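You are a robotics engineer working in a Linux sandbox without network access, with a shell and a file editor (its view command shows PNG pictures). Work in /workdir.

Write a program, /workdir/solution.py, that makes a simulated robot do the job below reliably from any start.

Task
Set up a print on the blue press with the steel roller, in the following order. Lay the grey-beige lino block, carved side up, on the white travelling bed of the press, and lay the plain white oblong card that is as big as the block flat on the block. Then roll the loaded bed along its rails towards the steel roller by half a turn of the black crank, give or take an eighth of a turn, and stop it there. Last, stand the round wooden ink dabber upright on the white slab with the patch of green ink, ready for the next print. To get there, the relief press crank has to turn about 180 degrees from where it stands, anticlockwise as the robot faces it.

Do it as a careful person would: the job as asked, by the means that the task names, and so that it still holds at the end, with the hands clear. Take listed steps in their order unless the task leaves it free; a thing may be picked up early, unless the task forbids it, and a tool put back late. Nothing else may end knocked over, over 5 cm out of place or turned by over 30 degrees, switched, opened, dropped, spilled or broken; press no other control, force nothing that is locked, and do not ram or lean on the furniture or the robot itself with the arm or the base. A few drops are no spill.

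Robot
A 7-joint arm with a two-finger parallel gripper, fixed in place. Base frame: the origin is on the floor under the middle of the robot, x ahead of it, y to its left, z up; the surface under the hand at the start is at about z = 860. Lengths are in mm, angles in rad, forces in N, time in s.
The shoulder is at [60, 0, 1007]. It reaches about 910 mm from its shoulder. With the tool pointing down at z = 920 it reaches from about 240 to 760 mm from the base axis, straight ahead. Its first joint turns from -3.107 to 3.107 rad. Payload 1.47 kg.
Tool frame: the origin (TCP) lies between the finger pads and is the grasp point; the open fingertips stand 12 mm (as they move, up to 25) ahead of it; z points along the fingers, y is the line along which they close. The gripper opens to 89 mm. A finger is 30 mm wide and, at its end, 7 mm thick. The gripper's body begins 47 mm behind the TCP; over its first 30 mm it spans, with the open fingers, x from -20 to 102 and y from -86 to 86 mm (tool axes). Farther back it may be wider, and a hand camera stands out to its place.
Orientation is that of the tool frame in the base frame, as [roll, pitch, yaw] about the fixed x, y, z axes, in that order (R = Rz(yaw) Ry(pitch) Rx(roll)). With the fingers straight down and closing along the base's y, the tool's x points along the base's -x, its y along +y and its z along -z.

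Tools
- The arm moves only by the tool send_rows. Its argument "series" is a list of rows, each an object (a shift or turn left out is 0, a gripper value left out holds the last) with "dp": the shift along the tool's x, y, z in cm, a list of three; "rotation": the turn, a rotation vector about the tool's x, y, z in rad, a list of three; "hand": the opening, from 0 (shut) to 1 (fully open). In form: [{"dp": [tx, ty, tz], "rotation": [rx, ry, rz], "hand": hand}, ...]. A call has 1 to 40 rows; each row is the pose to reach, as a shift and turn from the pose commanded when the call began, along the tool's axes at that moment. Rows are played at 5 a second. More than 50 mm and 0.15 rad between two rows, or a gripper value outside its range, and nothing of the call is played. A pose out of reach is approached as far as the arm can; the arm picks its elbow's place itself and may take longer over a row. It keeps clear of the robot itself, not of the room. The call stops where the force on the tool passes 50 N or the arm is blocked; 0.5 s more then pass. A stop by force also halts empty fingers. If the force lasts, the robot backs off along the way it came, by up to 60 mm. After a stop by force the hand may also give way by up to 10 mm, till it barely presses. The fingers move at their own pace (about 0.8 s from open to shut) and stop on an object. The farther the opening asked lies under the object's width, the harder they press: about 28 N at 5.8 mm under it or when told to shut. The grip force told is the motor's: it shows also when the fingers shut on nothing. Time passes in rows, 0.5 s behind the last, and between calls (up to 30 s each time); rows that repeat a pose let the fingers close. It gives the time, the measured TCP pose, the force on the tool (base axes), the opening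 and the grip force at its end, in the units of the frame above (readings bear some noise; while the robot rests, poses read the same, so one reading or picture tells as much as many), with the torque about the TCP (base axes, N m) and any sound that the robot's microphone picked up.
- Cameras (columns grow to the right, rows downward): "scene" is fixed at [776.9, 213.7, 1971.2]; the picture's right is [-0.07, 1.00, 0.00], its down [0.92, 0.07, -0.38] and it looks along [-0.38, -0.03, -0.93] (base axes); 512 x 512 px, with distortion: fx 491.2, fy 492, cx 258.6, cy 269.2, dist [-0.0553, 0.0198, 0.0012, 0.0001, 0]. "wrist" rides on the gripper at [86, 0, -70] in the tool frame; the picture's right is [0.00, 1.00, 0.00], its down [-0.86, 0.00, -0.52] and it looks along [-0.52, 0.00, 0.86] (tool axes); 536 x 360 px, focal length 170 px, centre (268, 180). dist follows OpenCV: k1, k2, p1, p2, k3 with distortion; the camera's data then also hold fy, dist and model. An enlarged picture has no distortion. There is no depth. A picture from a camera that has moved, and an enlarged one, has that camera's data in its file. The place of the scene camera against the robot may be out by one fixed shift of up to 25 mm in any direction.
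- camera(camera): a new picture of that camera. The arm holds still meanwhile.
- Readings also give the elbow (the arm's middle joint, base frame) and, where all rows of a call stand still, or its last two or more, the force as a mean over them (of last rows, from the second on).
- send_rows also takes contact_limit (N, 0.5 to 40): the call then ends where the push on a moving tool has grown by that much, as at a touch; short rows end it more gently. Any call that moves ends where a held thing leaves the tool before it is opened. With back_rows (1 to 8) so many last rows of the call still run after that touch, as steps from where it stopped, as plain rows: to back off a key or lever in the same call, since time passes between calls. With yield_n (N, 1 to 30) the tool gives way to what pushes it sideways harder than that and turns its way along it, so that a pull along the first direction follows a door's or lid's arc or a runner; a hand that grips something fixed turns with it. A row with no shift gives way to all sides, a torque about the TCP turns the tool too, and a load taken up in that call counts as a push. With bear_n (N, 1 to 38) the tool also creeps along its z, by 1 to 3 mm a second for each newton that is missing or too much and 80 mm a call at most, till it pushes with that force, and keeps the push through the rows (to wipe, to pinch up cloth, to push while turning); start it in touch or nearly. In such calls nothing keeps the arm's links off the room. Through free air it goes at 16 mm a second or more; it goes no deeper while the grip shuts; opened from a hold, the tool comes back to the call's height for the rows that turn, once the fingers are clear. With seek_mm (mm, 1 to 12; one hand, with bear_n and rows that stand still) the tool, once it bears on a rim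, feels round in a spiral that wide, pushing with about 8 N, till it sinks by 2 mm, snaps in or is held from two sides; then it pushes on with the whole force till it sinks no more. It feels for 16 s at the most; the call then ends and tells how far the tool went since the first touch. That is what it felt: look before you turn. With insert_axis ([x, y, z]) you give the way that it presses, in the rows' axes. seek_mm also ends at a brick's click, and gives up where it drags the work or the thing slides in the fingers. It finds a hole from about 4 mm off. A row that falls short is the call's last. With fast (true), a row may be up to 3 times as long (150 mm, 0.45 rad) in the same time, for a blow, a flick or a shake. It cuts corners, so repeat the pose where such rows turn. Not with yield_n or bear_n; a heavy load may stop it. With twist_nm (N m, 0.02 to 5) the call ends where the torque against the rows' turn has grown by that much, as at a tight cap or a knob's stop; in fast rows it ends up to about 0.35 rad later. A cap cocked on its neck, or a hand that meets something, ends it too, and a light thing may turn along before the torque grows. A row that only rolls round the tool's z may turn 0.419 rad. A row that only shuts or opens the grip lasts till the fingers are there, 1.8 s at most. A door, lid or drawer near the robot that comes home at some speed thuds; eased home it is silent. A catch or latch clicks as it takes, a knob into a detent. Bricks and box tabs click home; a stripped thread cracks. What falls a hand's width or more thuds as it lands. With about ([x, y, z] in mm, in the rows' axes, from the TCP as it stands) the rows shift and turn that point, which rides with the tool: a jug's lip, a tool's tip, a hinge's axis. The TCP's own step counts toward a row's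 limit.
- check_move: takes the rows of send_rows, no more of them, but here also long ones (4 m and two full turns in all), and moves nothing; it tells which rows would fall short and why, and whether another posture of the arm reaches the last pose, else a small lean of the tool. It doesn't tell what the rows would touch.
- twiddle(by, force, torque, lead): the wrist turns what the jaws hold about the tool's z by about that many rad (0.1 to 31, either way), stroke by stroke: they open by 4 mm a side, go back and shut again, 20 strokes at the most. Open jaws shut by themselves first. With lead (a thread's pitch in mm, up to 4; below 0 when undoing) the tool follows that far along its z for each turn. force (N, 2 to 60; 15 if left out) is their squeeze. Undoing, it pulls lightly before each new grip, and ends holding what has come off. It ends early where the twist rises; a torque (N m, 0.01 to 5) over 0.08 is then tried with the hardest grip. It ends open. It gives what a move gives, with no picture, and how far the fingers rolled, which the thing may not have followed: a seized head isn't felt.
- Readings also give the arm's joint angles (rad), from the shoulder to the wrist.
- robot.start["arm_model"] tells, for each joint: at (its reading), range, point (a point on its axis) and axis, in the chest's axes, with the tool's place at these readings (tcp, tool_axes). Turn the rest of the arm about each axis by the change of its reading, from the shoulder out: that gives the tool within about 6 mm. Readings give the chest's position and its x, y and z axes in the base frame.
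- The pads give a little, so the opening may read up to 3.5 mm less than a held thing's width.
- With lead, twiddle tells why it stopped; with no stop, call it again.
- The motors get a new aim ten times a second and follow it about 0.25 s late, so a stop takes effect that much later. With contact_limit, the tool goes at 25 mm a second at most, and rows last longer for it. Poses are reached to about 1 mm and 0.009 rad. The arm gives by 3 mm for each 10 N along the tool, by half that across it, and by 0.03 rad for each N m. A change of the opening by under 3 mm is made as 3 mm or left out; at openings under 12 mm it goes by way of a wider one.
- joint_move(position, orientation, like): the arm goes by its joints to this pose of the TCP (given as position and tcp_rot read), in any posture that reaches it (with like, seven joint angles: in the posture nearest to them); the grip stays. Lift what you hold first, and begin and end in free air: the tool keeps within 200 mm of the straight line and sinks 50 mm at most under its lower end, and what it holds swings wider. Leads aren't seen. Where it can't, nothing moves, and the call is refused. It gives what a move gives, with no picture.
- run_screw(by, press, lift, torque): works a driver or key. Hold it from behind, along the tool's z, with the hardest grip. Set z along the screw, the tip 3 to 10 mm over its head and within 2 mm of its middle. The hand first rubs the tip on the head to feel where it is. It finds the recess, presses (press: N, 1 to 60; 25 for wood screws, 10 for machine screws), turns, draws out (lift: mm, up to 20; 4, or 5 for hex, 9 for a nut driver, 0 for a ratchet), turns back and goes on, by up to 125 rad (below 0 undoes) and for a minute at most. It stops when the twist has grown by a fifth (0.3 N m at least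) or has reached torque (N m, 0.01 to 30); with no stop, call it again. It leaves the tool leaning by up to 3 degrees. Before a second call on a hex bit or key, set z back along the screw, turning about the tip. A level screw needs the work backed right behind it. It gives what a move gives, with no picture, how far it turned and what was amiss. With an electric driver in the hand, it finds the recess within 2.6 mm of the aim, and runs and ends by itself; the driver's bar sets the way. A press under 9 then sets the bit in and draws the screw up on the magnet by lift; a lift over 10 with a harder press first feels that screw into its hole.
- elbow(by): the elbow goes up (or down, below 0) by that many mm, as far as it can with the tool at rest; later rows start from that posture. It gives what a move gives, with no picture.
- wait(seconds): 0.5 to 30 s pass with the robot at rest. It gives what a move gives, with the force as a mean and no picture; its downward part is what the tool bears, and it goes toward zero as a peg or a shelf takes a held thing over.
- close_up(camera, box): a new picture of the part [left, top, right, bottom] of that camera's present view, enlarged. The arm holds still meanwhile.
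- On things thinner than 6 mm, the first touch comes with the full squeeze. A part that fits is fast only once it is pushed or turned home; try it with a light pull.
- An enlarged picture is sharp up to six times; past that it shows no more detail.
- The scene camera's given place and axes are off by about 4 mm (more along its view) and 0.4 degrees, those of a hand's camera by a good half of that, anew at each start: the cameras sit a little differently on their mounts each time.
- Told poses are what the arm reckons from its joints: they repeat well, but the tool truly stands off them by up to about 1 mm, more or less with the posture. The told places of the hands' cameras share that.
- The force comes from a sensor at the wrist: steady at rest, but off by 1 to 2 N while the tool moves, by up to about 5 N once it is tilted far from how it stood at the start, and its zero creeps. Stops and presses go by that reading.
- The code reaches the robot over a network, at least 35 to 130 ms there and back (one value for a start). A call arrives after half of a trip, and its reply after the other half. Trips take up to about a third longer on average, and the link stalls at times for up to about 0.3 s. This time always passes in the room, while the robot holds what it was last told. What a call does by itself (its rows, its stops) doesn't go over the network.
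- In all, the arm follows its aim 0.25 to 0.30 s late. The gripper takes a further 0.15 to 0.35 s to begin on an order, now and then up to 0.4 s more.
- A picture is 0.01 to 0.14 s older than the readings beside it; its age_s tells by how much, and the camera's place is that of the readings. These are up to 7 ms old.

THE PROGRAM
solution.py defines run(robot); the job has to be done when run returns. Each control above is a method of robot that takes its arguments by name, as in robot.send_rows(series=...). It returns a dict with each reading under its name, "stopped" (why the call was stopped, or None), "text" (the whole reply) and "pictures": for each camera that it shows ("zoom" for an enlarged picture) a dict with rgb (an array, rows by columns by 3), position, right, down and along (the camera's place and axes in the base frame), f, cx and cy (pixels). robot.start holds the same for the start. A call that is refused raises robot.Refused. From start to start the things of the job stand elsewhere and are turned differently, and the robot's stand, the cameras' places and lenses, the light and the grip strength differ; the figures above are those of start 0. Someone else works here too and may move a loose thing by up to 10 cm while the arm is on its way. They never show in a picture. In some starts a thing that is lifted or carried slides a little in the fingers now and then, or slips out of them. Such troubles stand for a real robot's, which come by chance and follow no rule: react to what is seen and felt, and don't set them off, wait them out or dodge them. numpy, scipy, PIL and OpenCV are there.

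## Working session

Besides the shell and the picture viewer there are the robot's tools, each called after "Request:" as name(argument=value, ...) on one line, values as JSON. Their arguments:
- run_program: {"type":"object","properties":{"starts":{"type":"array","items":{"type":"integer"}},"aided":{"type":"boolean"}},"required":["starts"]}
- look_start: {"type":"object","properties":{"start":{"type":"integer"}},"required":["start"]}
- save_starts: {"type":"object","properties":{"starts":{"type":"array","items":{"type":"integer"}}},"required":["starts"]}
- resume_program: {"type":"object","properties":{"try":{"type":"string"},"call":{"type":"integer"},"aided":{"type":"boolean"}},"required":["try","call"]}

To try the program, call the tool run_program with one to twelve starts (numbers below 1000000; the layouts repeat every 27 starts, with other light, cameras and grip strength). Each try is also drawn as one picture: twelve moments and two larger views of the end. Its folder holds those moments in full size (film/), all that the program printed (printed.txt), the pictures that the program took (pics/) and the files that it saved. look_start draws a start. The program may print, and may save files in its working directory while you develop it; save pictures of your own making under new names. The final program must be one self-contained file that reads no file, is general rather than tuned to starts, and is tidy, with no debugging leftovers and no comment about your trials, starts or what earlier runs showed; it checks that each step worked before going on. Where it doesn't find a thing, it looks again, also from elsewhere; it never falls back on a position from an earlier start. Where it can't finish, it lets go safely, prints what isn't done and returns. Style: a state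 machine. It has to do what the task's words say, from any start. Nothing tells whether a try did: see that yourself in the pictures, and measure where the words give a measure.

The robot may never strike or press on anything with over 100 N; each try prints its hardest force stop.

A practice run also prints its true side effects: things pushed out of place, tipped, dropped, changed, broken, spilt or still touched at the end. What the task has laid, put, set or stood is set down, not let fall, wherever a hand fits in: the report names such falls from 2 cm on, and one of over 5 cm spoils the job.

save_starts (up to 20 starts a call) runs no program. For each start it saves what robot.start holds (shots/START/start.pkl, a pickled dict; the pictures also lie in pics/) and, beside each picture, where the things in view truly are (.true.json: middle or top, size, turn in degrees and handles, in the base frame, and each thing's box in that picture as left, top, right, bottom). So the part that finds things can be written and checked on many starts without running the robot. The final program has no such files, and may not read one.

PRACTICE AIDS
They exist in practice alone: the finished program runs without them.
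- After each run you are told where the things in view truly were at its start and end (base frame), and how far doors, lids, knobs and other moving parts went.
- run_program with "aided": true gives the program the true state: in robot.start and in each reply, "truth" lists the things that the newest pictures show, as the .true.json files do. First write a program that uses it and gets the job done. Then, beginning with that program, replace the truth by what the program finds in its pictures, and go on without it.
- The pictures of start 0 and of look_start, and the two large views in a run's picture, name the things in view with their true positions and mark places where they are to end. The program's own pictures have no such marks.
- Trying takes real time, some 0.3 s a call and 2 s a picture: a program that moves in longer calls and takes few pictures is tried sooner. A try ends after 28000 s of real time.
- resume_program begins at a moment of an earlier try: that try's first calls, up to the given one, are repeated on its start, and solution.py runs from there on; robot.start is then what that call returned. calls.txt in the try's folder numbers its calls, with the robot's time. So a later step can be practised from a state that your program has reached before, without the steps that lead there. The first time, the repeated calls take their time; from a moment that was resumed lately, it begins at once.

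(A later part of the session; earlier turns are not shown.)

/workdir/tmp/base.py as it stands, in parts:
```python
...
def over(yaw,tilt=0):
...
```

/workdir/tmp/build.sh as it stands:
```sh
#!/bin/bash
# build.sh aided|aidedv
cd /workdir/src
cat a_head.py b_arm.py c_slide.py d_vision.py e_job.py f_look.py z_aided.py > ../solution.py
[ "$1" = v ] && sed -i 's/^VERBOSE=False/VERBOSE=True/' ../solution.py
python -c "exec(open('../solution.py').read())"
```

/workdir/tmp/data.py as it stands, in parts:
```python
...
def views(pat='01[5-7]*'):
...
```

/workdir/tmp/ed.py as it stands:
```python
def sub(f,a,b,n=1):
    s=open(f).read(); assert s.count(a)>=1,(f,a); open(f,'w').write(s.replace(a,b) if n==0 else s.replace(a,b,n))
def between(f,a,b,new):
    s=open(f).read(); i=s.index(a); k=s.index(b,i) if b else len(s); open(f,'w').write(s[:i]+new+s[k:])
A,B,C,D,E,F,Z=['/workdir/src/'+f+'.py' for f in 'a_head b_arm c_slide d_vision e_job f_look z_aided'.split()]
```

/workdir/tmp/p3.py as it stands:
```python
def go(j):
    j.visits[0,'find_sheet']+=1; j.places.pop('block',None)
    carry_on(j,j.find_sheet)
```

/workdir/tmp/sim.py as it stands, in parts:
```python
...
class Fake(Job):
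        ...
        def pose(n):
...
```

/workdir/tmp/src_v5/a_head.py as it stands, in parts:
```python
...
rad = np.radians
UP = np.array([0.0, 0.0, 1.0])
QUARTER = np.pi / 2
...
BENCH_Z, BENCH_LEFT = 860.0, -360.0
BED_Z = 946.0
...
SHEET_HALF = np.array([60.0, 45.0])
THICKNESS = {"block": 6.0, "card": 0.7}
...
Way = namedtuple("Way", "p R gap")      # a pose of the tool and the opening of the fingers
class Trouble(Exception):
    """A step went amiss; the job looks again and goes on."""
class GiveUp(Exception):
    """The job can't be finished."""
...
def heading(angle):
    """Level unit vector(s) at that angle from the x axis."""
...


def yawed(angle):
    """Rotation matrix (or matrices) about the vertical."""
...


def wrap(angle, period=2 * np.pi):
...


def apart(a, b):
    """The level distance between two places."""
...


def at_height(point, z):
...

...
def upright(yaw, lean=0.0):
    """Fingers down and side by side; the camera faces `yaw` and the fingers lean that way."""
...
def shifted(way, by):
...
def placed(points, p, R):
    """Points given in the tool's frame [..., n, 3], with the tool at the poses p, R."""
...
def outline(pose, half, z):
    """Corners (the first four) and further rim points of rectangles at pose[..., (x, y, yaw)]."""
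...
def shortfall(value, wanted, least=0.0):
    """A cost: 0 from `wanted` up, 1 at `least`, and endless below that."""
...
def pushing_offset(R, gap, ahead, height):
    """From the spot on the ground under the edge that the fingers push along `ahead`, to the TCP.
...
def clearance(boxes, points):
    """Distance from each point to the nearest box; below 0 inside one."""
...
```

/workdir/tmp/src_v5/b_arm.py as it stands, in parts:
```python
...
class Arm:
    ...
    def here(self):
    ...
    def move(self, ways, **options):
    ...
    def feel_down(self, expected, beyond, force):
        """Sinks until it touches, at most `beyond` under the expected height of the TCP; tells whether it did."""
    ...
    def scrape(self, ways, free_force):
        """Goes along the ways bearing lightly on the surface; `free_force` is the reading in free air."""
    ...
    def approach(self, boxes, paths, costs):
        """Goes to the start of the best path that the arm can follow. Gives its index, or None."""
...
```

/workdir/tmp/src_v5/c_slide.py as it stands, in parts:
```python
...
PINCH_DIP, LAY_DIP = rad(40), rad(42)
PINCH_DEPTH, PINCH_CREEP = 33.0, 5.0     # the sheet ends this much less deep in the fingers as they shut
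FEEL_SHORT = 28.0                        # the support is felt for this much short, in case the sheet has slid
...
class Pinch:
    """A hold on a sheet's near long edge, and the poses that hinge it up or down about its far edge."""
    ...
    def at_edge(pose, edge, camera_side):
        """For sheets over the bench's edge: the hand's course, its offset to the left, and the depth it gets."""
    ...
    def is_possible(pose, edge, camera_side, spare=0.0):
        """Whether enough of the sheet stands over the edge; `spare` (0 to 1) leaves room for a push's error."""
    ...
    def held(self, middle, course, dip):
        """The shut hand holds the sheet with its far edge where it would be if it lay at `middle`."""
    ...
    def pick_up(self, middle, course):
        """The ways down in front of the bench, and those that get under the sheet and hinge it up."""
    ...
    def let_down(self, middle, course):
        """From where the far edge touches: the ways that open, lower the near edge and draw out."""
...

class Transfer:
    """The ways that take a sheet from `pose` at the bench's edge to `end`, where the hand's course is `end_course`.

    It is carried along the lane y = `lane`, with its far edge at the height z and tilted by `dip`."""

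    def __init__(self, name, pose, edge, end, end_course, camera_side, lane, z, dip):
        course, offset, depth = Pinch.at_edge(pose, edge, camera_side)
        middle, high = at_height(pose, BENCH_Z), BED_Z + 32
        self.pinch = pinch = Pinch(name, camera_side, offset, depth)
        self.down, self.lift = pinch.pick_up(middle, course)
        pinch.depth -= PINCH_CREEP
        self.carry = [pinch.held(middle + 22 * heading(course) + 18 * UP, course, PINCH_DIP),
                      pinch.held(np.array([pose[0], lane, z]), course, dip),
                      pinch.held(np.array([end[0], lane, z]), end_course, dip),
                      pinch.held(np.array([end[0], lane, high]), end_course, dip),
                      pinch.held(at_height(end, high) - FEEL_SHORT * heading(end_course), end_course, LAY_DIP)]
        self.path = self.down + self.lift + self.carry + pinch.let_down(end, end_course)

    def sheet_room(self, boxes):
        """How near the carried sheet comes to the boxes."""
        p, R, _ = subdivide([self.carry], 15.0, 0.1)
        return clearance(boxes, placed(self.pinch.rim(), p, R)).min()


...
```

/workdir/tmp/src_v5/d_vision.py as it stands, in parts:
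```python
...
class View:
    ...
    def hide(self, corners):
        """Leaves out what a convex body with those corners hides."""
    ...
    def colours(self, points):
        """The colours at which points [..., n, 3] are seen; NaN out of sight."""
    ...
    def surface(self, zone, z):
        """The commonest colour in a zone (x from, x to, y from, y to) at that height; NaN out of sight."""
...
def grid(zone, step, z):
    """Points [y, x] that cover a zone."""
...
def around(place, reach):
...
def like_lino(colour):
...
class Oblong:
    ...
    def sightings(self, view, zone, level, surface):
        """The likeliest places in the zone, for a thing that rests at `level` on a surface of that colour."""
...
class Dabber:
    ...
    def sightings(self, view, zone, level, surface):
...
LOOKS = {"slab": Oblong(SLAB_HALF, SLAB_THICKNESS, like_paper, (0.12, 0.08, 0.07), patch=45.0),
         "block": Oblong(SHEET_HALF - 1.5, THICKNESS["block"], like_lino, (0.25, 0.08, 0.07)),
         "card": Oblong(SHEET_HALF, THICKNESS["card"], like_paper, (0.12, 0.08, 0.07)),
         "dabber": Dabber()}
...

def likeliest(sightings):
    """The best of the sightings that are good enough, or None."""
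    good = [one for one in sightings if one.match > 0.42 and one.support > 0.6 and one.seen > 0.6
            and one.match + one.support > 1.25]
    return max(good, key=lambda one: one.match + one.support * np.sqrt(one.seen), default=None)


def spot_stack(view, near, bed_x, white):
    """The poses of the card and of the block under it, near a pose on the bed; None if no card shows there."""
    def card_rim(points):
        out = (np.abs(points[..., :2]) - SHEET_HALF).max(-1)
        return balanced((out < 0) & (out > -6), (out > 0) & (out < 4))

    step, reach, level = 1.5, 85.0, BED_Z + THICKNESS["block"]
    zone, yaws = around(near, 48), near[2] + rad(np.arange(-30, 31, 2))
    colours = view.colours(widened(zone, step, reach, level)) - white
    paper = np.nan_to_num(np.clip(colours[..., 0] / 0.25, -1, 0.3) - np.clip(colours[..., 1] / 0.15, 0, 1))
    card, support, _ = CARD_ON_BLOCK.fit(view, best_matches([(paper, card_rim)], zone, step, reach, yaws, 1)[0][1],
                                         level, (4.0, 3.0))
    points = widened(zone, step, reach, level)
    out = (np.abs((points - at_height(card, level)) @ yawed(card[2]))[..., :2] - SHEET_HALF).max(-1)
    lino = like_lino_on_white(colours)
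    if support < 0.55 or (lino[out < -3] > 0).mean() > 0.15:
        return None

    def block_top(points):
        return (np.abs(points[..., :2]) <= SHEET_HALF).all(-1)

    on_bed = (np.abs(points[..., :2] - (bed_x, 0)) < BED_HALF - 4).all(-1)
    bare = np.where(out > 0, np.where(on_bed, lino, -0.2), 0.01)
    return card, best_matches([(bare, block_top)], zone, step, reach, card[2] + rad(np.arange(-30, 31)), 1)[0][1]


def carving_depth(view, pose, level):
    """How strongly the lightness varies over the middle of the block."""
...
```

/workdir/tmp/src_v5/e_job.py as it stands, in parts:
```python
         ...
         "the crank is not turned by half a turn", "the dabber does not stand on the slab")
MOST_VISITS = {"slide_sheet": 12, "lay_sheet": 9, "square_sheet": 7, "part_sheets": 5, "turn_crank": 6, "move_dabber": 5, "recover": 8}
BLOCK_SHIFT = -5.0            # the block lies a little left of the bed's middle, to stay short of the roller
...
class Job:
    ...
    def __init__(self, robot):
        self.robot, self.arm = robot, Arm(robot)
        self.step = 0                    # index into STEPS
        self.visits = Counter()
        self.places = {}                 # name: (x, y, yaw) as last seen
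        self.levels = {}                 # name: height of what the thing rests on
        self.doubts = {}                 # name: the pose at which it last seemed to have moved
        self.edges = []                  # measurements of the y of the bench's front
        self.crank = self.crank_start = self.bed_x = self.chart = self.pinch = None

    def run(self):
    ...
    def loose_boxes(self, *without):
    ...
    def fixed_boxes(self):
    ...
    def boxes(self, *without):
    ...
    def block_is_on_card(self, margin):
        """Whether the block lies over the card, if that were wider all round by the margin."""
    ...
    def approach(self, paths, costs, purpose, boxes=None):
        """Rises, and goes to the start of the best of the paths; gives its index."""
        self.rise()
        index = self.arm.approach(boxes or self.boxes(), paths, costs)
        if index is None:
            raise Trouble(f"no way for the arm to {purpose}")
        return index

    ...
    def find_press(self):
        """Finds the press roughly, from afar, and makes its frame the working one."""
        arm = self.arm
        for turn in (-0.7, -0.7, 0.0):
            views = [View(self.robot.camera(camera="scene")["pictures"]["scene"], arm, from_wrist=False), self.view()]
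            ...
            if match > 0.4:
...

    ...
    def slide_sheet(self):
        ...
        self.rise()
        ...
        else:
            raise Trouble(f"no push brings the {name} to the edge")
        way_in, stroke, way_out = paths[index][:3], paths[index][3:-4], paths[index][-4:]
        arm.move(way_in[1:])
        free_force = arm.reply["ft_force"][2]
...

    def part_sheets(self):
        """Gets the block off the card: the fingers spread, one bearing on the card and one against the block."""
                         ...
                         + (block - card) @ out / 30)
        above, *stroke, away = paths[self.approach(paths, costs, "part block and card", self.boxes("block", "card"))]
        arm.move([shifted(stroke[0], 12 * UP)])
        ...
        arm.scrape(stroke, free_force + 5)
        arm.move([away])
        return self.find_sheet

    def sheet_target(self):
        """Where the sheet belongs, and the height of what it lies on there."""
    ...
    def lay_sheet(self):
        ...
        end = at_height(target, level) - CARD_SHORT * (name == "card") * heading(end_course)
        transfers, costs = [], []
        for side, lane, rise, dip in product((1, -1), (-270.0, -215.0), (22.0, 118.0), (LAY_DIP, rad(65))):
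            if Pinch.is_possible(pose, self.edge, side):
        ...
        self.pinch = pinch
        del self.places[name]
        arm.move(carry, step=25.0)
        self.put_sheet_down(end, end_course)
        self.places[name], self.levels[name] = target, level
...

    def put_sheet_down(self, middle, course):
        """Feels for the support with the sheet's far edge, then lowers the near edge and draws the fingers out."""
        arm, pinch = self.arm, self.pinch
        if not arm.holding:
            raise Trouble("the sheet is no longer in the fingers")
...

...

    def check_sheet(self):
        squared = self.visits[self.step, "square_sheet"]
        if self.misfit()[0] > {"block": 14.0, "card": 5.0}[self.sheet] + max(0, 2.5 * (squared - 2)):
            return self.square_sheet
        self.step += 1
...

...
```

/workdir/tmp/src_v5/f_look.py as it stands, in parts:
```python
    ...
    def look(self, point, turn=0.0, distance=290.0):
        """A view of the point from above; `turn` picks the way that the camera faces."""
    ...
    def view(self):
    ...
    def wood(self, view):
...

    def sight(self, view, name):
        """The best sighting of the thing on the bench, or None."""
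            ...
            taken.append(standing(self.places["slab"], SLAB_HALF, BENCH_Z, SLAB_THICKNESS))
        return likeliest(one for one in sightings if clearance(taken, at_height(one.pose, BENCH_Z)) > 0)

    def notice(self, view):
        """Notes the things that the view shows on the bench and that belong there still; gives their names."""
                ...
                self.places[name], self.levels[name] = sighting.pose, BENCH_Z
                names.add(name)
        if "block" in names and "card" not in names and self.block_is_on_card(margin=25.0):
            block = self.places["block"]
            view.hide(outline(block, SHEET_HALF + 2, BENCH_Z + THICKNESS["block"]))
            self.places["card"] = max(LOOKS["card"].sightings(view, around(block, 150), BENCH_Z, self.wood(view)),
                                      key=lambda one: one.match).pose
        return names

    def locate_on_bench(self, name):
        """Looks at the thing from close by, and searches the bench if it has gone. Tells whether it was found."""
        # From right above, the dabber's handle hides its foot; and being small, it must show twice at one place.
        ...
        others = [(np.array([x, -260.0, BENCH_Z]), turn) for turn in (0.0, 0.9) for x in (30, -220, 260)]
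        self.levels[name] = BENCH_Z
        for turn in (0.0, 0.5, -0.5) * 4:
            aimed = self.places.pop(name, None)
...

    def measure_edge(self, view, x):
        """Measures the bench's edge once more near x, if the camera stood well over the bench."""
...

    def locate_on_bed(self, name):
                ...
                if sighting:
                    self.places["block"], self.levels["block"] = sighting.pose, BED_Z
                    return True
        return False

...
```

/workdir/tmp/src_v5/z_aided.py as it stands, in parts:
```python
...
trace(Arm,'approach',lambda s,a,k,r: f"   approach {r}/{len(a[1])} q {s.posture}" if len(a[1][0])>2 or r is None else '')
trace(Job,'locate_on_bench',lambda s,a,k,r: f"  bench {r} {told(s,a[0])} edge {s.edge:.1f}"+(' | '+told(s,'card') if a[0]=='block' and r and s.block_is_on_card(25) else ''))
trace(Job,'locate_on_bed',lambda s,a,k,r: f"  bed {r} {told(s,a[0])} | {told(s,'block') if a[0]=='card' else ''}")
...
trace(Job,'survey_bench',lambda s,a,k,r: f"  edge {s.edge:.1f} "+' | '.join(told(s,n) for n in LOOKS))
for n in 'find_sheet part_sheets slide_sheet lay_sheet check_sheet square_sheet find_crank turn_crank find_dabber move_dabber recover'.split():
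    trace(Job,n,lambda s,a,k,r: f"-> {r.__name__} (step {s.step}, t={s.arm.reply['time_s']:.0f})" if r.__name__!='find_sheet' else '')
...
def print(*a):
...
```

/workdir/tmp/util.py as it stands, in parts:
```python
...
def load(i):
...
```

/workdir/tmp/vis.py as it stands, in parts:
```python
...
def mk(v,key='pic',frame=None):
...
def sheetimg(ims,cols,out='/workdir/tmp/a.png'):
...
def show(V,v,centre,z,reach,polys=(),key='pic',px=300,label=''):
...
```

View /workdir/tmp/a.png

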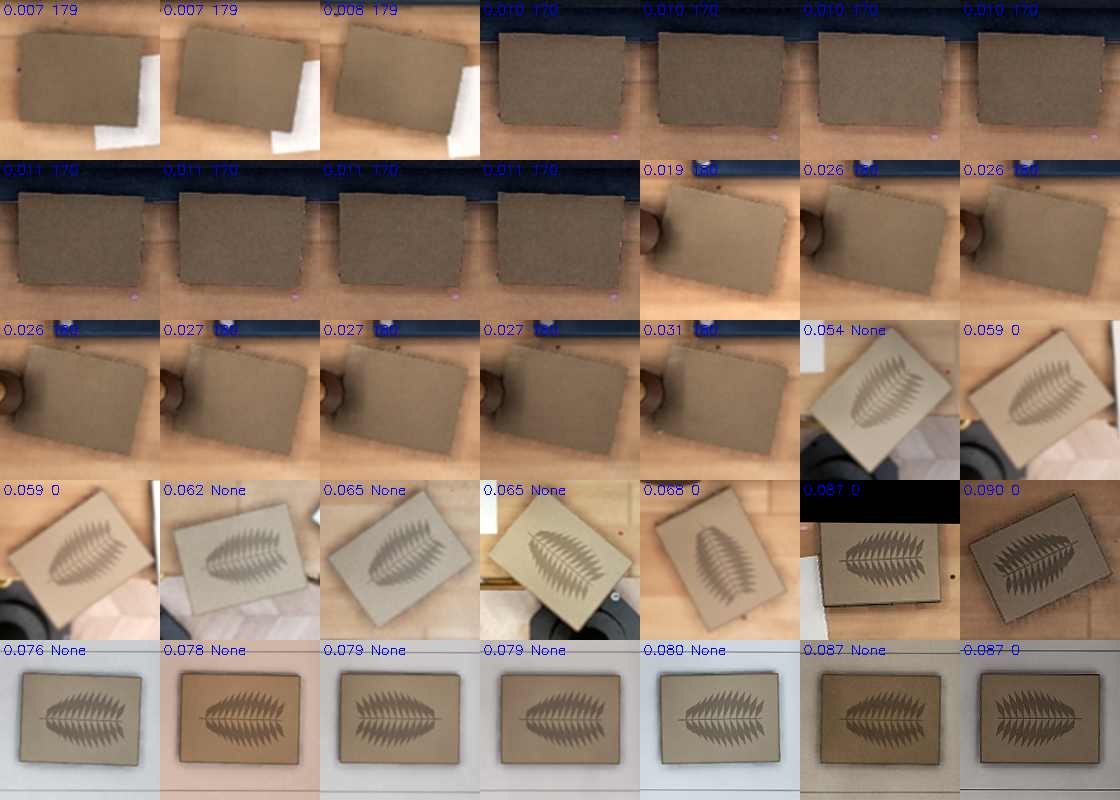

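```bash
cd /workdir/tmp; cat > t3.py <<'E'
exec(open('/workdir/tmp/ed.py').read())
between(D,'def carving_depth','def spot_press','''def carving_depth(view, pose, level):
    """How strongly the lightness varies over the middle of the block; its back is plain."""
    points = placed(grid((-42, 42, -26, 26), 1.0, THICKNESS["block"]), at_height(pose, level), yawed(pose[2]))
    light = view.colours(points)[..., 0]
    light = np.where(np.isfinite(light), light, np.nanmedian(light))
    return np.median(np.abs(cv2.GaussianBlur(light, (0, 0), 1.5) - cv2.GaussianBlur(light, (0, 0), 8)))


''')
E
python t3.py; python t2.py 2>&1 | grep -v Warn | cut -c1-1100
```

```text
860.0 179 [0.   0.01 0.06 0.06 0.08]
[('046_start2051', 8, 179, 0.004), ('046_start2051', 7, 179, 0.005), ('046_start2051', 9, 179, 0.006), ('046_start2051', 10, 180, 0.006), ('031_start2026', 18, 170, 0.006), ('046_start2051', 12, 180, 0.007), ('031_start2026', 27, 170, 0.007), ('031_start2026', 21, 170, 0.007), ('046_start2051', 13, 180, 0.007), ('046_start2051', 14, 180, 0.007), ('031_start2026', 33, 170, 0.007), ('046_start2051', 16, 180, 0.007), ('031_start2026', 15, 170, 0.007), ('046_start2051', 15, 180, 0.007), ('031_start2026', 30, 170, 0.007), ('031_start2026', 36, 170, 0.007), ('046_start2051', 11, 180, 0.007), ('031_start2026', 24, 170, 0.008), ('046_start2051', 17, 180, 0.008), ('035_start3029', 10, None, 0.045), ('031_start2038', 16, 0, 0.05), ('031_start2038', 14, 0, 0.051), ('047_start3036', 10, None, 0.052), ('047_start3036', 8, None, 0.056)]
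946.0 35 [0.06 0.07 0.07 0.07 0.08]
[('047_start3036', 13, None, 0.064), ('047_start3040', 13, None, 0.066), ('035_start3034', 13, None, 0.067), ('035_start3032', 13, None, 0.068), ('035_start3030', 14, None, 0.068), ('030_start2005', 12, 0, 0.068), ('030_start2013', 14, 0, 0.069), ('035_start3029', 13, None, 0.069), ('035_start3025', 21, None, 0.069), ('035_start3033', 15, None, 0.069), ('030_start2001', 14, 0, 0.069), ('035_start3026', 13, None, 0.069), ('047_start3046', 13, None, 0.07), ('035_start3023', 15, None, 0.07), ('035_start3024', 15, None, 0.07), ('030_start2003', 14, 0, 0.07), ('030_start2007', 14, 0, 0.07), ('030_start1122', 14, 0, 0.07), ('035_start3027', 15, None, 0.07), ('047_start3044', 13, None, 0.071), ('s/030_start46', 18, 0, 0.071), ('047_start3035', 13, None, 0.071), ('031_start2032', 22, 0, 0.071), ('030_start2011', 18, 0, 0.071)]
```

```bash
cd /workdir/tmp; cat > t4.py <<'E'
from vis import *
V=pickle.load(open('/workdir/runs/046_start2051/views.pkl','rb')); ims=[]
for i,v in enumerate(V[:10]):
    if 'locate_on_bench' not in v['calls']: continue
    W=mk(v); wood=W.surface((BENCH_LEFT + 10, 430, -350, -125), BENCH_Z); zone=(BENCH_LEFT+12,420,-400,-40)
    t=v['truth'].get('printing card'); c=v['axes'].T@(np.array(t['centre'])-v['origin']); y=wrap(rad(t['yaw'])-np.arctan2(v['axes'][1,0],v['axes'][0,0]),np.pi)
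    b=likeliest(LOOKS['block'].sightings(W,zone,BENCH_Z,wood))
    print(i,'true',c[:2].round(),np.degrees(y).round(), 'block',None if b is None else b.pose.round(1))
    def sh(S): return ' | '.join(f"{s.pose[:2].round()} {np.degrees(s.pose[2]):.0f} m{s.match:.2f} s{s.support:.2f} v{s.seen:.2f}" for s in S)
    print('  plain',sh(list(LOOKS['card'].sightings(W,zone,BENCH_Z,wood))[:3]))
    if b is None: continue
    W.hide(outline(b.pose, SHEET_HALF + 2, BENCH_Z + THICKNESS["block"]))
    S=list(LOOKS['card'].sightings(W,around(b.pose,150),BENCH_Z,wood)); print('  hid  ',sh(S[:3]))
    ims.append(show(W,v,c,860.,150,[(outline(max(S,key=lambda s:s.match).pose,SHEET_HALF,860.),(255,0,0))],label=str(i)))
sheetimg(ims,4)
E
python t4.py
```

```text
0 true [-135. -288.] -1.0 block [-160.  -281.2   -0. ]
  plain [ 296. -283.] 45 m0.45 s0.75 v1.00 | [ 325. -312.] 45 m0.40 s0.75 v1.00 | [ 182. -399.] -27 m0.38 s0.15 v0.81
  hid   [-135. -290.] -1 m0.46 s1.00 v0.25 | [-112. -274.] -90 m0.33 s0.11 v0.56 | [-190. -277.] -94 m0.33 s0.00 v0.31
1 true [-135. -288.] -1.0 block [-161.1 -281.7   -0. ]
  plain [ 301. -283.] 45 m0.43 s0.75 v1.00 | [ 330. -312.] 45 m0.35 s0.75 v1.00 | [-116. -267.] -90 m0.30 s0.19 v1.00
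  hid   [-135. -291.] -2 m0.46 s1.00 v0.25 | [-188. -287.] -90 m0.35 s0.00 v0.25 | [-113. -276.] -90 m0.34 s0.00 v0.56
2 true [-139. -288.] -2.0 block [-228.  -280.2   -0. ]
  plain [-139. -288.] -2 m0.78 s0.69 v1.00 | [-108. -289.] -1 m0.75 s0.62 v1.00 | [-123. -275.] -92 m0.53 s0.62 v1.00
  hid   [-139. -288.] -2 m0.78 s1.00 v0.62 | [-111. -289.] -0 m0.61 s0.58 v0.75 | [-165. -287.] -2 m0.42 s0.50 v0.50
4 true [-207. -428.] -42.0 block [-269.9 -364.4   -0.7]
  plain [-163. -403.] 49 m0.25 s0.25 v1.00 | [-233. -400.] -44 m0.21 s0.25 v1.00 | [-192. -409.] -89 m0.18 s0.25 v1.00
  hid   [-206. -428.] -43 m0.60 s1.00 v0.62 | [-205. -449.] 48 m0.47 s0.58 v0.75 | [-185. -428.] 47 m0.46 s0.58 v0.75
6 true [ -95. -219.] 5.0 block [-166.5 -197.6   -0. ]
  plain [ -95. -218.] 5 m0.66 s0.69 v1.00 | [ -78. -218.] 8 m0.51 s0.19 v1.00 | [ -47. -214.] 5 m0.46 s0.44 v1.00
  hid   [ -95. -219.] 5 m0.68 s1.00 v0.62 | [ -70. -218.] 8 m0.48 s0.18 v0.69 | [ -41. -212.] 3 m0.42 s0.15 v0.81
7 true [ -95. -219.] 5.0 block [-167.5 -197.9   -0.1]
  plain [ -95. -219.] 5 m0.70 s0.69 v1.00 | [ -67. -214.] 5 m0.53 s0.19 v1.00 | [ -47. -215.] 5 m0.48 s0.44 v1.00
  hid   [ -95. -219.] 5 m0.70 s1.00 v0.62 | [ -71. -218.] 8 m0.48 s0.20 v0.62 | [ -45. -214.] 2 m0.39 s0.25 v0.75
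8 true [ -96. -219.] 5.0 block [-185.2 -194.2   -0.2]
  plain [ -96. -219.] 5 m0.81 s0.75 v1.00 | [ -65. -217.] 5 m0.65 s0.44 v1.00 | [ -79. -232.] 95 m0.42 s0.44 v1.00
  hid   [ -96. -219.] 5 m0.75 s1.00 v0.62 | [ -69. -215.] 5 m0.54 s0.18 v0.69 | [-119. -222.] 5 m0.42 s0.50 v0.62
9 true [ -97. -219.] 5.0 block [-203.1 -189.4   -0.2]
  plain [ -98. -219.] 5 m0.90 s0.81 v1.00 | [ -78. -217.] 5 m0.59 s0.56 v1.00 | [-123. -221.] 5 m0.48 s0.44 v1.00
  hid   [ -97. -219.] 5 m0.85 s1.00 v0.69 | [ -74. -217.] 5 m0.61 s0.57 v0.88 | [-122. -221.] 5 m0.46 s0.55 v0.69
```

View /workdir/tmp/a.png

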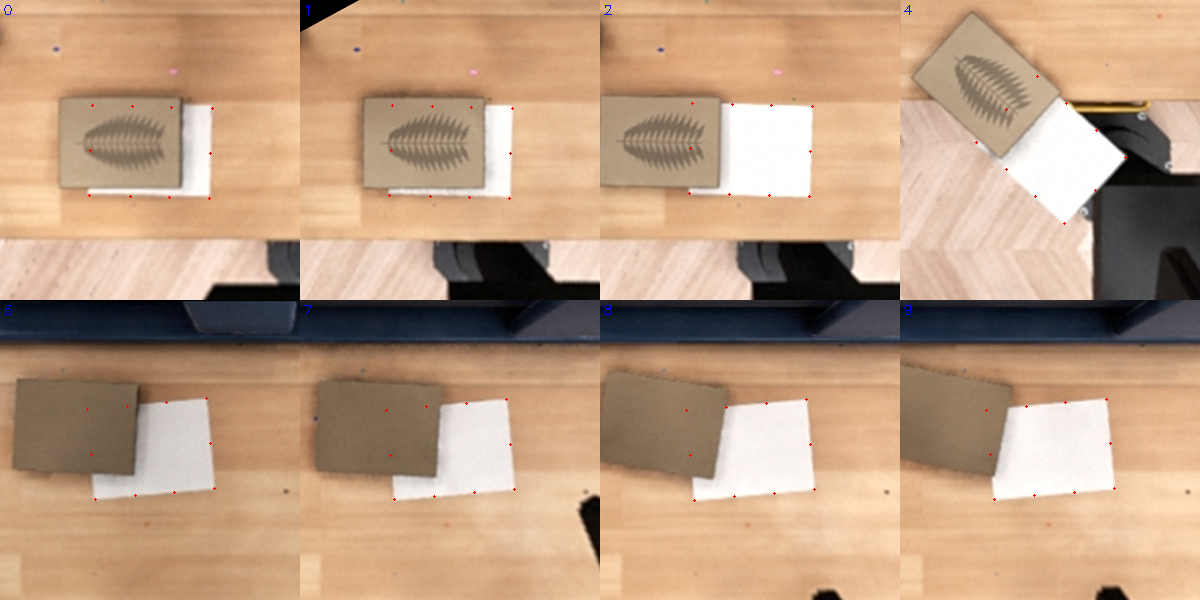

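```bash
cd /workdir/tmp; cat > t3.py <<'E'
exec(open('/workdir/tmp/ed.py').read())
between(D,'def carving_depth','def spot_press','''def shows_carving(view, pose, level):
    """Whether the lightness varies over the middle of the block, whose back is plain."""
    points = placed(grid((-42, 42, -26, 26), 1.0, THICKNESS["block"]), at_height(pose, level), yawed(pose[2]))
    light = view.colours(points)[..., 0]
    light = np.where(np.isfinite(light), light, np.nanmedian(light))
    return np.median(np.abs(cv2.GaussianBlur(light, (0, 0), 1.5) - cv2.GaussianBlur(light, (0, 0), 8))) > 0.018


''')
between(F,'''                names.add(name)
''','    def locate_on_bench','''                names.add(name)
                if name == "block":
                    self.carved_side_up = shows_carving(view, sighting.pose, BENCH_Z)
                    view.hide(outline(sighting.pose, SHEET_HALF + 2, BENCH_Z + THICKNESS["block"]))
        if "block" in names and "card" not in names and self.block_is_on_card(margin=25.0):
            covered = LOOKS["card"].sightings(view, around(self.places["block"], 150), BENCH_Z, self.wood(view))
            self.places["card"] = max(covered, key=lambda one: one.match + one.support / 2).pose
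        return names

''')
sub(F,'''                    self.places["block"], self.levels["block"] = sighting.pose, BED_Z
''','''                    self.places["block"], self.levels["block"] = sighting.pose, BED_Z
                    self.carved_side_up = shows_carving(view, sighting.pose, BED_Z)
''')
# flip
between(C,'class Transfer:','    def sheet_room','''class Transfer:
    """The ways that take a sheet from `pose` at the bench's edge to `end`, where the hand's course is `end_course`.

    It is carried along the lane y = `lane`, with its far edge at the height z and tilted by `dip`.
    A `roll` of half a turn, either way, turns it over."""

    def __init__(self, name, pose, edge, end, end_course, camera_side, lane, z, dip, roll=0.0):
        course, offset, depth = Pinch.at_edge(pose, edge, camera_side)
        middle, high = at_height(pose, BENCH_Z), BED_Z + 32
        pinch = Pinch(name, camera_side, offset, depth)
        self.down, self.lift = pinch.pick_up(middle, course)
        pinch.depth -= PINCH_CREEP
        in_lane = pinch.held(np.array([pose[0], lane, z]), course, dip)
        self.carry = [pinch.held(middle + 22 * heading(course) + 18 * UP, course, PINCH_DIP), in_lane]
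        if roll:
            self.carry += [in_lane._replace(R=in_lane.R @ yawed(part * roll)) for part in (0.5, 1.0)]
            pinch = Pinch(name, -camera_side, -offset, pinch.depth)
        self.carry += [pinch.held(np.array([end[0], lane, z]), end_course, dip),
                       pinch.held(np.array([end[0], lane, high]), end_course, dip),
                       pinch.held(at_height(end, high) - FEEL_SHORT * heading(end_course), end_course, LAY_DIP)]
        self.pinch, self.path = pinch, self.down + self.lift + self.carry + pinch.let_down(end, end_course)

''')
between(E,'''        transfers, costs = [], []
''','''        self.rise()
        index = arm.approach(boxes, [transfer''','''        rolls = (0.0,) if name == "card" or self.carved_side_up else (np.pi, -np.pi)
        transfers, costs = [], []
        for side, lane, rise, dip, roll in product((1, -1), (-270.0, -215.0), (22.0, 118.0), (LAY_DIP, rad(65)), rolls):
            if Pinch.is_possible(pose, self.edge, side):
                transfer = Transfer(name, pose, self.edge, end, end_course, side, lane, BENCH_Z + rise, dip, roll)
                transfers.append(transfer)
                costs.append(2 * shortfall(transfer.sheet_room(boxes), 20.0, 6.0) + rise / 100 + 0.5 * (dip > LAY_DIP))
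''')
sub(E,'''        self.pinch = pinch
        del self.places[name]
        arm.move(carry, step=25.0)
        self.put_sheet_down(end, end_course)''','''        del self.places[name]
        arm.move(carry, step=25.0)
        self.put_sheet_down(pinch, end, end_course)''')
sub(E,'def put_sheet_down(self, middle, course):','def put_sheet_down(self, pinch, middle, course):')
sub(E,"        arm, pinch = self.arm, self.pinch\n","        arm = self.arm\n")
sub(E,"        self.pinch = None\n","",0)
sub(E,"self.crank = self.crank_start = self.bed_x = self.chart = self.pinch = None","self.carved_side_up = True\n        self.crank = self.crank_start = self.bed_x = self.chart = None")
sub(E,'''    def check_sheet(self):
''','''    def check_sheet(self):
        if not self.carved_side_up:
            raise GiveUp("the block lies face down on the bed")
''')
sub(E,'''        else:
            raise Trouble(f"no push brings the {name} to the edge")
''','''        else:
            return self.drag_sheet
''')
sub(E,'''    def part_sheets(self):''','''    def drag_sheet(self):
        """Drags a sheet that can't be pushed into the open, with both fingertips bearing on its face."""
        name, arm = self.sheet, self.arm
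        pose, others = self.places[name], self.fixed_boxes() + self.loose_boxes(name)
        hands = [(upright(yaw, lean), yaw, abs(lean)) for yaw in pose[2] + np.arange(4) * QUARTER
                 for lean in rad([0, 20, -20, 35, -35])]
        paths, costs = [], []
        for course, length in product(rad(np.arange(0, 360, 20)), (45.0, 80.0)):
            shifts = np.outer(np.linspace(0, length, 8), heading(course))
            room = clearance(others, outline(pose + shifts, SHEET_HALF, BENCH_Z - 25)).min(1)
            x, y, _ = pose + shifts[-1]
            cost = (3 * shortfall(room[-1], 60.0) + shortfall(room.min() - min(room[0], 0), 0.0, -3.0)
                    + 2 * shortfall(min(y - self.edge, x - BENCH_LEFT - 20), 100.0, 25.0) + length / 300)
            for R, yaw, lean in hands if np.isfinite(cost) else ():
                tips = pushing_offset(R, 44.0, heading(yaw), 0.5) + at_height(pose, BENCH_Z + THICKNESS[name])
                stroke = [Way(tips + shift, R, 44.0) for shift in shifts[[0, -1]]]
                paths.append([shifted(stroke[0], 45 * UP), *stroke, shifted(stroke[-1], 45 * UP)])
                costs.append(cost + lean)
        _, *stroke, away = paths[self.approach(paths, costs, f"get at the {name}", self.boxes(name))]
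        self.wipe(stroke, 20.0)
        arm.move([away])
        return self.find_sheet

    def wipe(self, stroke, tolerance):
        """Comes down on a sheet, which may lie `tolerance` higher than thought, and bears on it along the stroke."""
        arm, height = self.arm, stroke[0].p[2]
        arm.move([shifted(stroke[0], (tolerance + 9) * UP)])
        free_force = arm.reply["ft_force"][2]
        if not arm.feel_down(height, 5.0, 3.0) or arm.here.p[2] > height + tolerance:
            raise Trouble("the fingers didn't come down on the sheet")
        arm.scrape(stroke, free_force + 5)

    def part_sheets(self):''')
between(E,'''        above, *stroke, away = paths[self.approach(paths, costs, "part block''','''        arm.move([away])
        return self.find_sheet

    def sheet_target''','''        _, *stroke, away = paths[self.approach(paths, costs, "part block and card", self.boxes("block", "card"))]
        self.wipe(stroke, 3.5)
''')
sub(E,'''MOST_VISITS = {"slide_sheet": 12, "lay_sheet": 9, "square_sheet": 7, "part_sheets": 5, "turn_crank": 6, "move_dabber": 5, "recover": 8}''','''MOST_VISITS = {"slide_sheet": 16, "drag_sheet": 4, "part_sheets": 6, "lay_sheet": 9, "square_sheet": 7,
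               "turn_crank": 6, "move_dabber": 5, "recover": 8}''')
sub(Z,"'find_sheet part_sheets","'find_sheet drag_sheet part_sheets")
sub(Z,'''edge {s.edge:.1f}"+''','''edge {s.edge:.1f} up {s.carved_side_up}"+''')
E
python t3.py; cd ..; grep -n "" runs/031_start2026/calls.txt | sed -n 60,68p | cut -c1-150; python tmp/mkres.py 031_start2026 tmp/p3.py 12
```

```text
60:60 93.8 s send_rows
61:61 98.4 s send_rows
62:62 99.8 s send_rows
63:63 101.6 s send_rows
64:64 103.6 s send_rows
65:65 106.1 s send_rows
66:66 109.0 s joint_move
67:67 109.1 s check_move
68:68 110.8 s send_rows
```

Request:
resume_program(try="031_start2026", call=65, aided=true)

```text
start 2026: the program ran to its end; ended at 153 s after 39 calls; force stops 0; side effects: lino block tipped; lino block was dropped, not set down; lino block was let fall 6 cm into its place; picture: runs/048_start2026/film.png
truly, at the start (base frame, mm): lino block middle [624.0, 25.0, 863.0], turned 135.0 degrees; relief press bed top top [684.0, 334.0, 946.0], turned -45.0 degrees; printing card middle [502.0, 106.0, 860.0], turned -44.0 degrees; relief press crank middle [793.0, 213.0, 984.0], turned to 0.0 degrees (shut 0.0, open 667.0); ink dabber middle [414.0, 303.0, 907.0], turned 174.0 degrees; ink slab middle [795.0, -68.0, 864.0], turned 9.0 degrees
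truly, at the end (base frame, mm): lino block middle [572.0, 229.0, 871.0], turned 133.0 degrees; relief press bed top top [684.0, 334.0, 946.0], turned -45.0 degrees; printing card middle [502.0, 106.0, 860.0], turned -44.0 degrees; relief press crank middle [793.0, 213.0, 984.0], turned to 0.0 degrees (shut 0.0, open 667.0); ink dabber middle [414.0, 303.0, 907.0], turned 174.0 degrees; ink slab middle [795.0, -68.0, 864.0], turned 9.0 degrees; relief press bed middle [684.0, 334.0, 940.0], slid to 0.0 (shut 0.0, open 326.0)
truly, parts that move: relief press crank turns from 0 (shut) to 667 (open) degrees: 0 at the start, 0 to 0 on the way, 0 at the end; relief press bed slides from 0 (shut) to 326 (open) mm: 0 at the start, 0 to 0 on the way, 0 at the end; lino drawer slides from 0 (shut) to 416 (open) mm: 0 at the start, 0 to 0 on the way, 0 at the end; tenth drying rack leaf turns from 0 (shut) to 40 (open) degrees: -0 at the start, -0 to -0 on the way, -0 at the end; ninth drying rack leaf turns from 0 (shut) to 40 (open) degrees: -0 at the start, -0 to -0 on the way, -0 at the end; eighth drying rack leaf turns from 0 (shut) to 40 (open) degrees: -0 at the start, -0 to -0 on the way, -0 at the end; seventh drying rack leaf turns from 0 (shut) to 40 (open) degrees: -0 at the start, -0 to -0 on the way, -0 at the end; card drawer slides from 0 (shut) to 416 (open) mm: 0 at the start, 0 to 0 on the way, 0 at the end
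Not finished (the block is nowhere to be seen): the block is not laid on the bed; the card is not laid on the
```

```bash
cd /workdir; cat runs/048_start2026/log.txt; python tmp/vm.py tmp/a.png 3 0.75 048_start2026
```

```text
  bench False block - z860 edge -378.5 up True
  bed False block - z860 | 
   grip 89 88.8 0.0
Not finished (the block is nowhere to be seen): the block is not laid on the bed; the card is not laid on the block; the crank is not turned by half a turn; the dabber does not stand on the slab.
```

View /workdir/tmp/a.png

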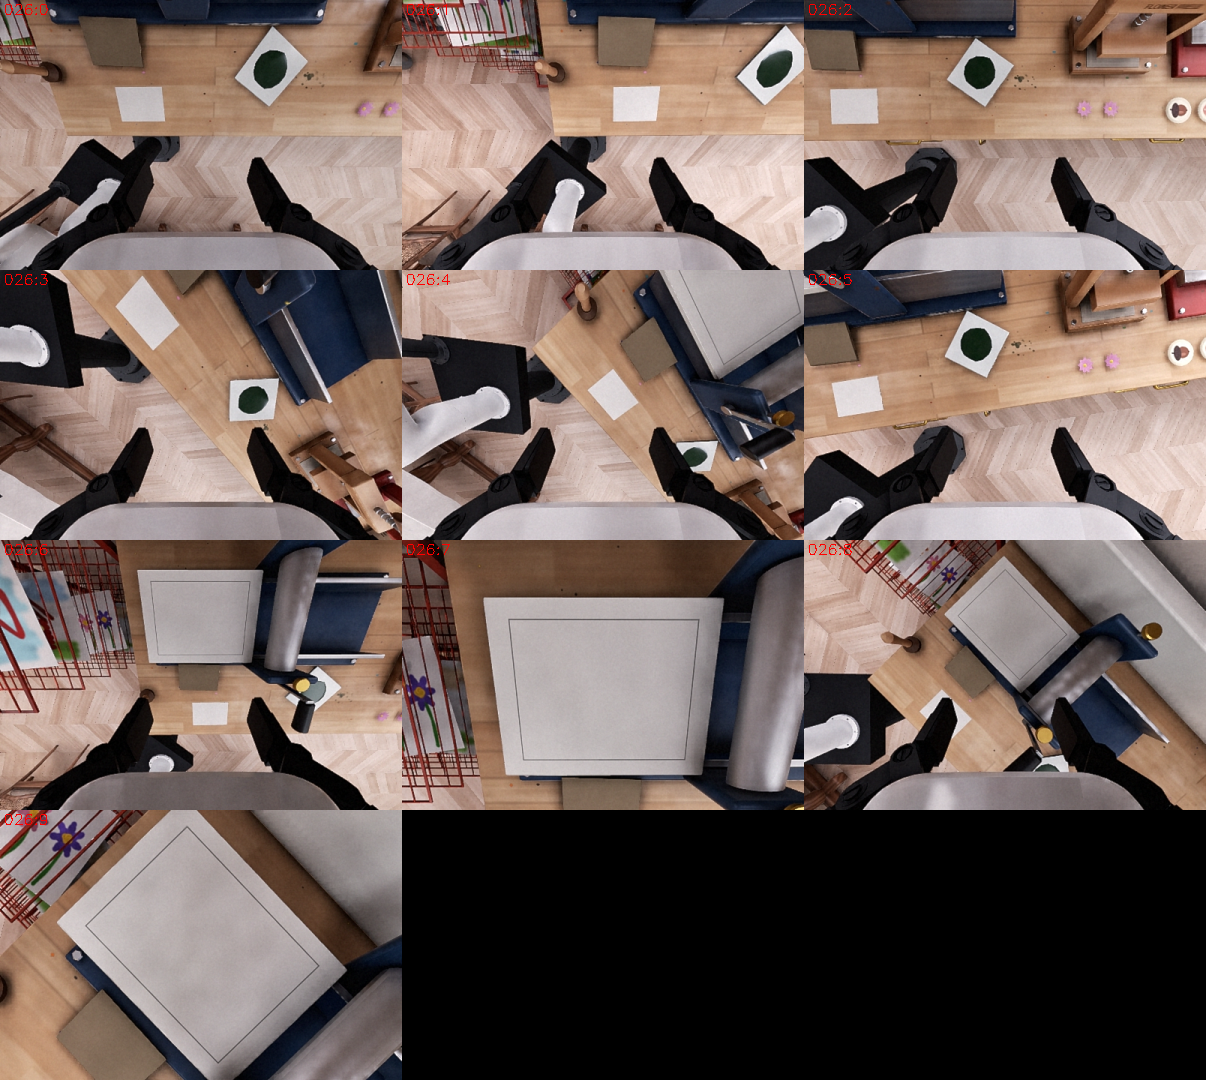

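```bash
cd /workdir/tmp; cat > t4.py <<'E'
from vis import *
def sh(S): return ' | '.join(f"{s.pose[:2].round()} {np.degrees(s.pose[2]):.0f} m{s.match:.2f} s{s.support:.2f} v{s.seen:.2f}" for s in S)
for run,ix in (('048_start2026',(0,1,4)),('031_start2026',(13,14,15)),('031_start2036',(14,15,16,18)),('046_start2051',(7,13)),('031_start2034',(14,15,16,17))):
  V=pickle.load(open(f'/workdir/runs/{run}/views.pkl','rb'))
  for i in ix:
    v=V[i]
    W=mk(v); wood=W.surface((BENCH_LEFT + 10, 430, -350, -125), BENCH_Z); zone=(BENCH_LEFT+12,420,-400,-40)
    t=v['truth'].get('lino block')
    if not t: continue
    c=v['axes'].T@(np.array(t['centre'])-v['origin']); y=wrap(rad(t['yaw'])-np.arctan2(v['axes'][1,0],v['axes'][0,0]),np.pi)
    col=W.colours(placed(grid((-40,40,-25,25),4.,3.),c,yawed(y))).reshape(-1,3)-wood
    print(run,i,'true',c.round(),np.degrees(y).round(),t['tilt'],'colour',np.nanmedian(col,0).round(2),'ev',like_lino(col).mean().round(2))
    print('    ',sh(list(LOOKS['block'].sightings(W,zone,BENCH_Z,wood))[:3]))
E
python t4.py
```

```text
048_start2026 0 true [-168. -154.  871.] -2.0 170 colour [-0.49 -0.06 -0.03] ev 0.91
     [-172. -149.] 1 m0.47 s0.56 v1.00 | [-155. -139.] -92 m0.40 s0.50 v1.00 | [-191. -138.] -92 m0.40 s0.42 v0.75
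048_start2026 1 true [-168. -154.  871.] -2.0 170 colour [-0.38 -0.05 -0.02] ev 0.95
     [-168. -149.] -1 m0.54 s0.62 v1.00 | [-185. -138.] -91 m0.46 s0.50 v0.88 | [-149. -139.] -92 m0.45 s0.47 v0.94
048_start2026 4 true [-168. -154.  871.] -2.0 170 colour [-0.38 -0.07 -0.03] ev 0.95
     [-168. -148.] -2 m0.51 s0.62 v1.00 | [-185. -138.] -91 m0.43 s0.50 v1.00 | [-144. -155.] 67 m0.41 s0.25 v1.00
031_start2026 13 true [-168. -154.  871.] -2.0 170 colour [-0.48 -0.06 -0.02] ev 0.92
     [-171. -150.] 1 m0.52 s0.62 v1.00 | [-155. -162.] -92 m0.41 s0.50 v1.00 | [-198. -149.] 1 m0.39 s0.19 v1.00
031_start2026 14 true [-168. -154.  871.] -2.0 170 colour [-0.39 -0.06 -0.03] ev 0.94
     [-166. -153.] -2 m0.52 s0.80 v0.62 | [-182. -138.] -92 m0.33 s0.75 v0.50 | [-149. -139.] 88 m0.33 s0.62 v0.50
031_start2026 15 true [-168. -154.  871.] -2.0 170 colour [-0.44 -0.03 -0.03] ev 0.89
     [-168. -152.] -2 m0.59 s0.88 v1.00 | [-147. -153.] -4 m0.46 s0.44 v1.00 | [-198. -151.] -2 m0.42 s0.38 v1.00
031_start2036 14 true [-108. -246.  876.] -45.0 168 colour [-0.29 -0.05 -0.01] ev 0.91
     [-109. -247.] -44 m0.55 s0.56 v1.00 | [-136. -239.] 46 m0.51 s0.50 v1.00 | [ -90. -265.] -43 m0.39 s0.38 v1.00
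031_start2036 15 true [-108. -246.  876.] -45.0 168 colour [-0.32 -0.05 -0.01] ev 0.93
     [-107. -247.] -45 m0.52 s0.56 v1.00 | [-137. -238.] 45 m0.50 s0.50 v1.00 | [-123. -223.] 45 m0.42 s0.38 v1.00
031_start2036 16 true [-108. -246.  876.] -45.0 168 colour [-0.24 -0.03 -0.02] ev 0.72
     [-107. -248.] -47 m0.62 s0.69 v1.00 | [-104. -264.] 44 m0.37 s0.38 v1.00 | [-122. -241.] 44 m0.35 s0.44 v1.00
031_start2036 18 true [-108. -246.  876.] -45.0 168 colour [-0.22 -0.08 -0.01] ev 0.94
     [-109. -250.] -42 m0.50 s0.56 v1.00 | [-155. -228.] 50 m0.47 s0.31 v1.00 | [-136. -229.] -46 m0.41 s0.44 v1.00
046_start2051 7 true [-168. -198.  864.] -3.0 179 colour [-0.51 -0.01 -0.02] ev 0.92
     [-167. -198.] -3 m0.76 s1.00 v1.00 | [-152. -213.] -93 m0.45 s0.50 v1.00 | [-185. -211.] 87 m0.42 s0.44 v1.00
046_start2051 13 true [-266. -177.  863.] -12.0 180 colour [-0.44  0.   -0.01] ev 0.85
     [-266. -177.] -12 m0.70 s0.81 v1.00 | [-242. -182.] -12 m0.42 s0.38 v1.00 | [-263. -156.] -1 m0.39 s0.38 v1.00
031_start2034 14 true [-168. -202.  863.] -1.0 1 colour [-0.43 -0.09  0.02] ev 0.9
     [-168. -202.] -2 m0.85 s1.00 v1.00 | [-141. -203.] -1 m0.49 s0.38 v1.00 | [-192. -202.] -2 m0.43 s0.38 v1.00
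031_start2034 15 true [-168. -202.  863.] -1.0 1 colour [-0.27 -0.09  0.01] ev 0.94
     [-169. -203.] -2 m0.90 s1.00 v1.00 | [-141. -204.] -1 m0.52 s0.38 v1.00 | [-196. -202.] -3 m0.47 s0.38 v1.00
031_start2034 16 true [-168. -202.  863.] -1.0 1 colour [-0.3  -0.07  0.01] ev 0.93
     [-168. -202.] -2 m0.93 s1.00 v1.00 | [-141. -202.] -1 m0.53 s0.38 v1.00 | [-192. -201.] -2 m0.50 s0.38 v1.00
031_start2034 17 true [-168. -202.  863.] -1.0 1 colour [-0.43 -0.09  0.03] ev 0.88
     [-168. -202.] -2 m0.85 s1.00 v1.00 | [-141. -202.] 0 m0.50 s0.44 v1.00 | [-192. -201.] -2 m0.45 s0.38 v1.00
```

```bash
cd /workdir/tmp; cat > t3.py <<'E'
exec(open('/workdir/tmp/ed.py').read())
between(D,'def likeliest','def spot_stack','''def likeliest(sightings, leniency=0.0):
    """The best of the sightings that are good enough, or None."""
    good = [one for one in sightings if one.match > 0.42 and one.seen > 0.6
            and min(one.support - 0.6, one.match + one.support - 1.25) > -leniency]
    return max(good, key=lambda one: one.match + one.support * np.sqrt(one.seen), default=None)


''')
sub(F,'def sight(self, view, name):','def sight(self, view, name, leniency=0.0):')
sub(F,'''        return likeliest(one for one in sightings if clearance(taken, at_height(one.pose, BENCH_Z)) > 0)''','''        return likeliest((one for one in sightings if clearance(taken, at_height(one.pose, BENCH_Z)) > 0), leniency)''')
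between(F,'''        self.levels[name] = BENCH_Z
        for turn in (0.0, 0.5''','    def measure_edge','''        self.levels[name], aimed = BENCH_Z, self.places.pop(name, None)
        for turn in (0.0, 0.5, -0.5) * 5:
            if aimed is not None:
                view = self.look(at_height(aimed, BENCH_Z) + aside, turn)
            elif others:
                view = self.look(*others.pop(0), distance=350.0)
            else:
                break
            if name not in self.notice(view):
                hunch = aimed is None and self.sight(view, name, leniency=0.25)
                aimed = hunch.pose if hunch else None
            elif aimed is None or apart(aimed, self.places[name]) > agreement:
                aimed = self.places.pop(name)
            else:
                self.measure_edge(view, self.places[name][0])
                return True
        return False

''')
E
python t3.py; cd ..; python tmp/mkres.py 031_start2026 tmp/p3.py 12
```

```text
(no output)
```

Request:
resume_program(try="031_start2026", call=65, aided=true)

```text
start 2026: the program ran to its end; ended at 226 s after 74 calls; force stops 0; side effects: lino block tipped; lino block was dropped, not set down; lino block was let fall 6 cm into its place; picture: runs/049_start2026/film.png
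truly, at the start (base frame, mm): lino block middle [624.0, 25.0, 863.0], turned 135.0 degrees; relief press bed top top [684.0, 334.0, 946.0], turned -45.0 degrees; printing card middle [502.0, 106.0, 860.0], turned -44.0 degrees; relief press crank middle [793.0, 213.0, 984.0], turned to 0.0 degrees (shut 0.0, open 667.0); ink dabber middle [414.0, 303.0, 907.0], turned 174.0 degrees; ink slab middle [795.0, -68.0, 864.0], turned 9.0 degrees
truly, at the end (base frame, mm): lino block middle [571.0, 229.0, 871.0], turned 134.0 degrees; relief press bed top top [684.0, 334.0, 946.0], turned -45.0 degrees; printing card middle [502.0, 106.0, 860.0], turned -44.0 degrees; relief press crank middle [793.0, 213.0, 984.0], turned to 0.0 degrees (shut 0.0, open 667.0); ink dabber middle [414.0, 303.0, 907.0], turned 174.0 degrees; ink slab middle [795.0, -68.0, 864.0], turned 9.0 degrees; relief press bed middle [684.0, 334.0, 940.0], slid to 0.0 (shut 0.0, open 326.0)
truly, parts that move: relief press crank turns from 0 (shut) to 667 (open) degrees: 0 at the start, 0 to 0 on the way, 0 at the end; relief press bed slides from 0 (shut) to 326 (open) mm: 0 at the start, 0 to 0 on the way, 0 at the end; eighth drying rack leaf turns from 0 (shut) to 40 (open) degrees: -0 at the start, -0 to -0 on the way, -0 at the end; ninth drying rack leaf turns from 0 (shut) to 40 (open) degrees: -0 at the start, -0 to -0 on the way, -0 at the end; seventh drying rack leaf turns from 0 (shut) to 40 (open) degrees: -0 at the start, -0 to -0 on the way, -0 at the end; tenth drying rack leaf turns from 0 (shut) to 40 (open) degrees: -0 at the start, -0 to -0 on the way, -0 at the end
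Not finished (too many tries): the block is not laid on the bed; the card is not laid on the block; the crank
```

```bash
cd /workdir; cat runs/049_start2026/log.txt | cut -c1-170 | head -70
```

```text
  bench True block [-167.7 -152.    -2. ] z860 err [-0.1  1.7  0. ] z860 t170 edge -378.0 up False
-> slide_sheet (step 0, t=120)
-> drag_sheet (step 0, t=122)
   approach 46/200 q [ 0.4  0.2  0.   2.1  0.2  0.6 -0.5]
   feel True 7.6
  bench True block [-169.4 -151.7   -1.2] z860 err [-1.8  2.1  0.8] z860 t170 edge -377.5 up False
-> slide_sheet (step 0, t=148)
-> drag_sheet (step 0, t=151)
   approach 46/200 q [ 0.3  0.2  0.1  2.   0.2  0.6 -0.5]
   feel True 7.9
  bench True block [-169.5 -152.4   -0.7] z860 err [-1.2  2.1  0.3] z860 t170 edge -377.5 up False
-> slide_sheet (step 0, t=173)
-> drag_sheet (step 0, t=176)
   approach 46/200 q [ 0.3  0.2  0.1  2.1  0.2  0.6 -0.5]
   feel True 7.9
  bench True block [-169.6 -152.6   -0.5] z860 err [-1.3  1.9  0.5] z860 t170 edge -377.5 up False
-> slide_sheet (step 0, t=198)
-> drag_sheet (step 0, t=200)
   approach 46/200 q [ 0.3  0.1  0.1  2.1  0.2  0.6 -0.5]
   feel True 7.9
  bench True block [-169.8 -152.8   -0.8] z860 err [-1.5  1.7  0.2] z860 t170 edge -377.6 up False
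-> slide_sheet (step 0, t=223)
-> drag_sheet (step 0, t=225)
   grip 89 88.8 0.1
Not finished (too many tries): the block is not laid on the bed; the card is not laid on the block; the crank is not turned by half a turn; the dabber does not stand on t
```

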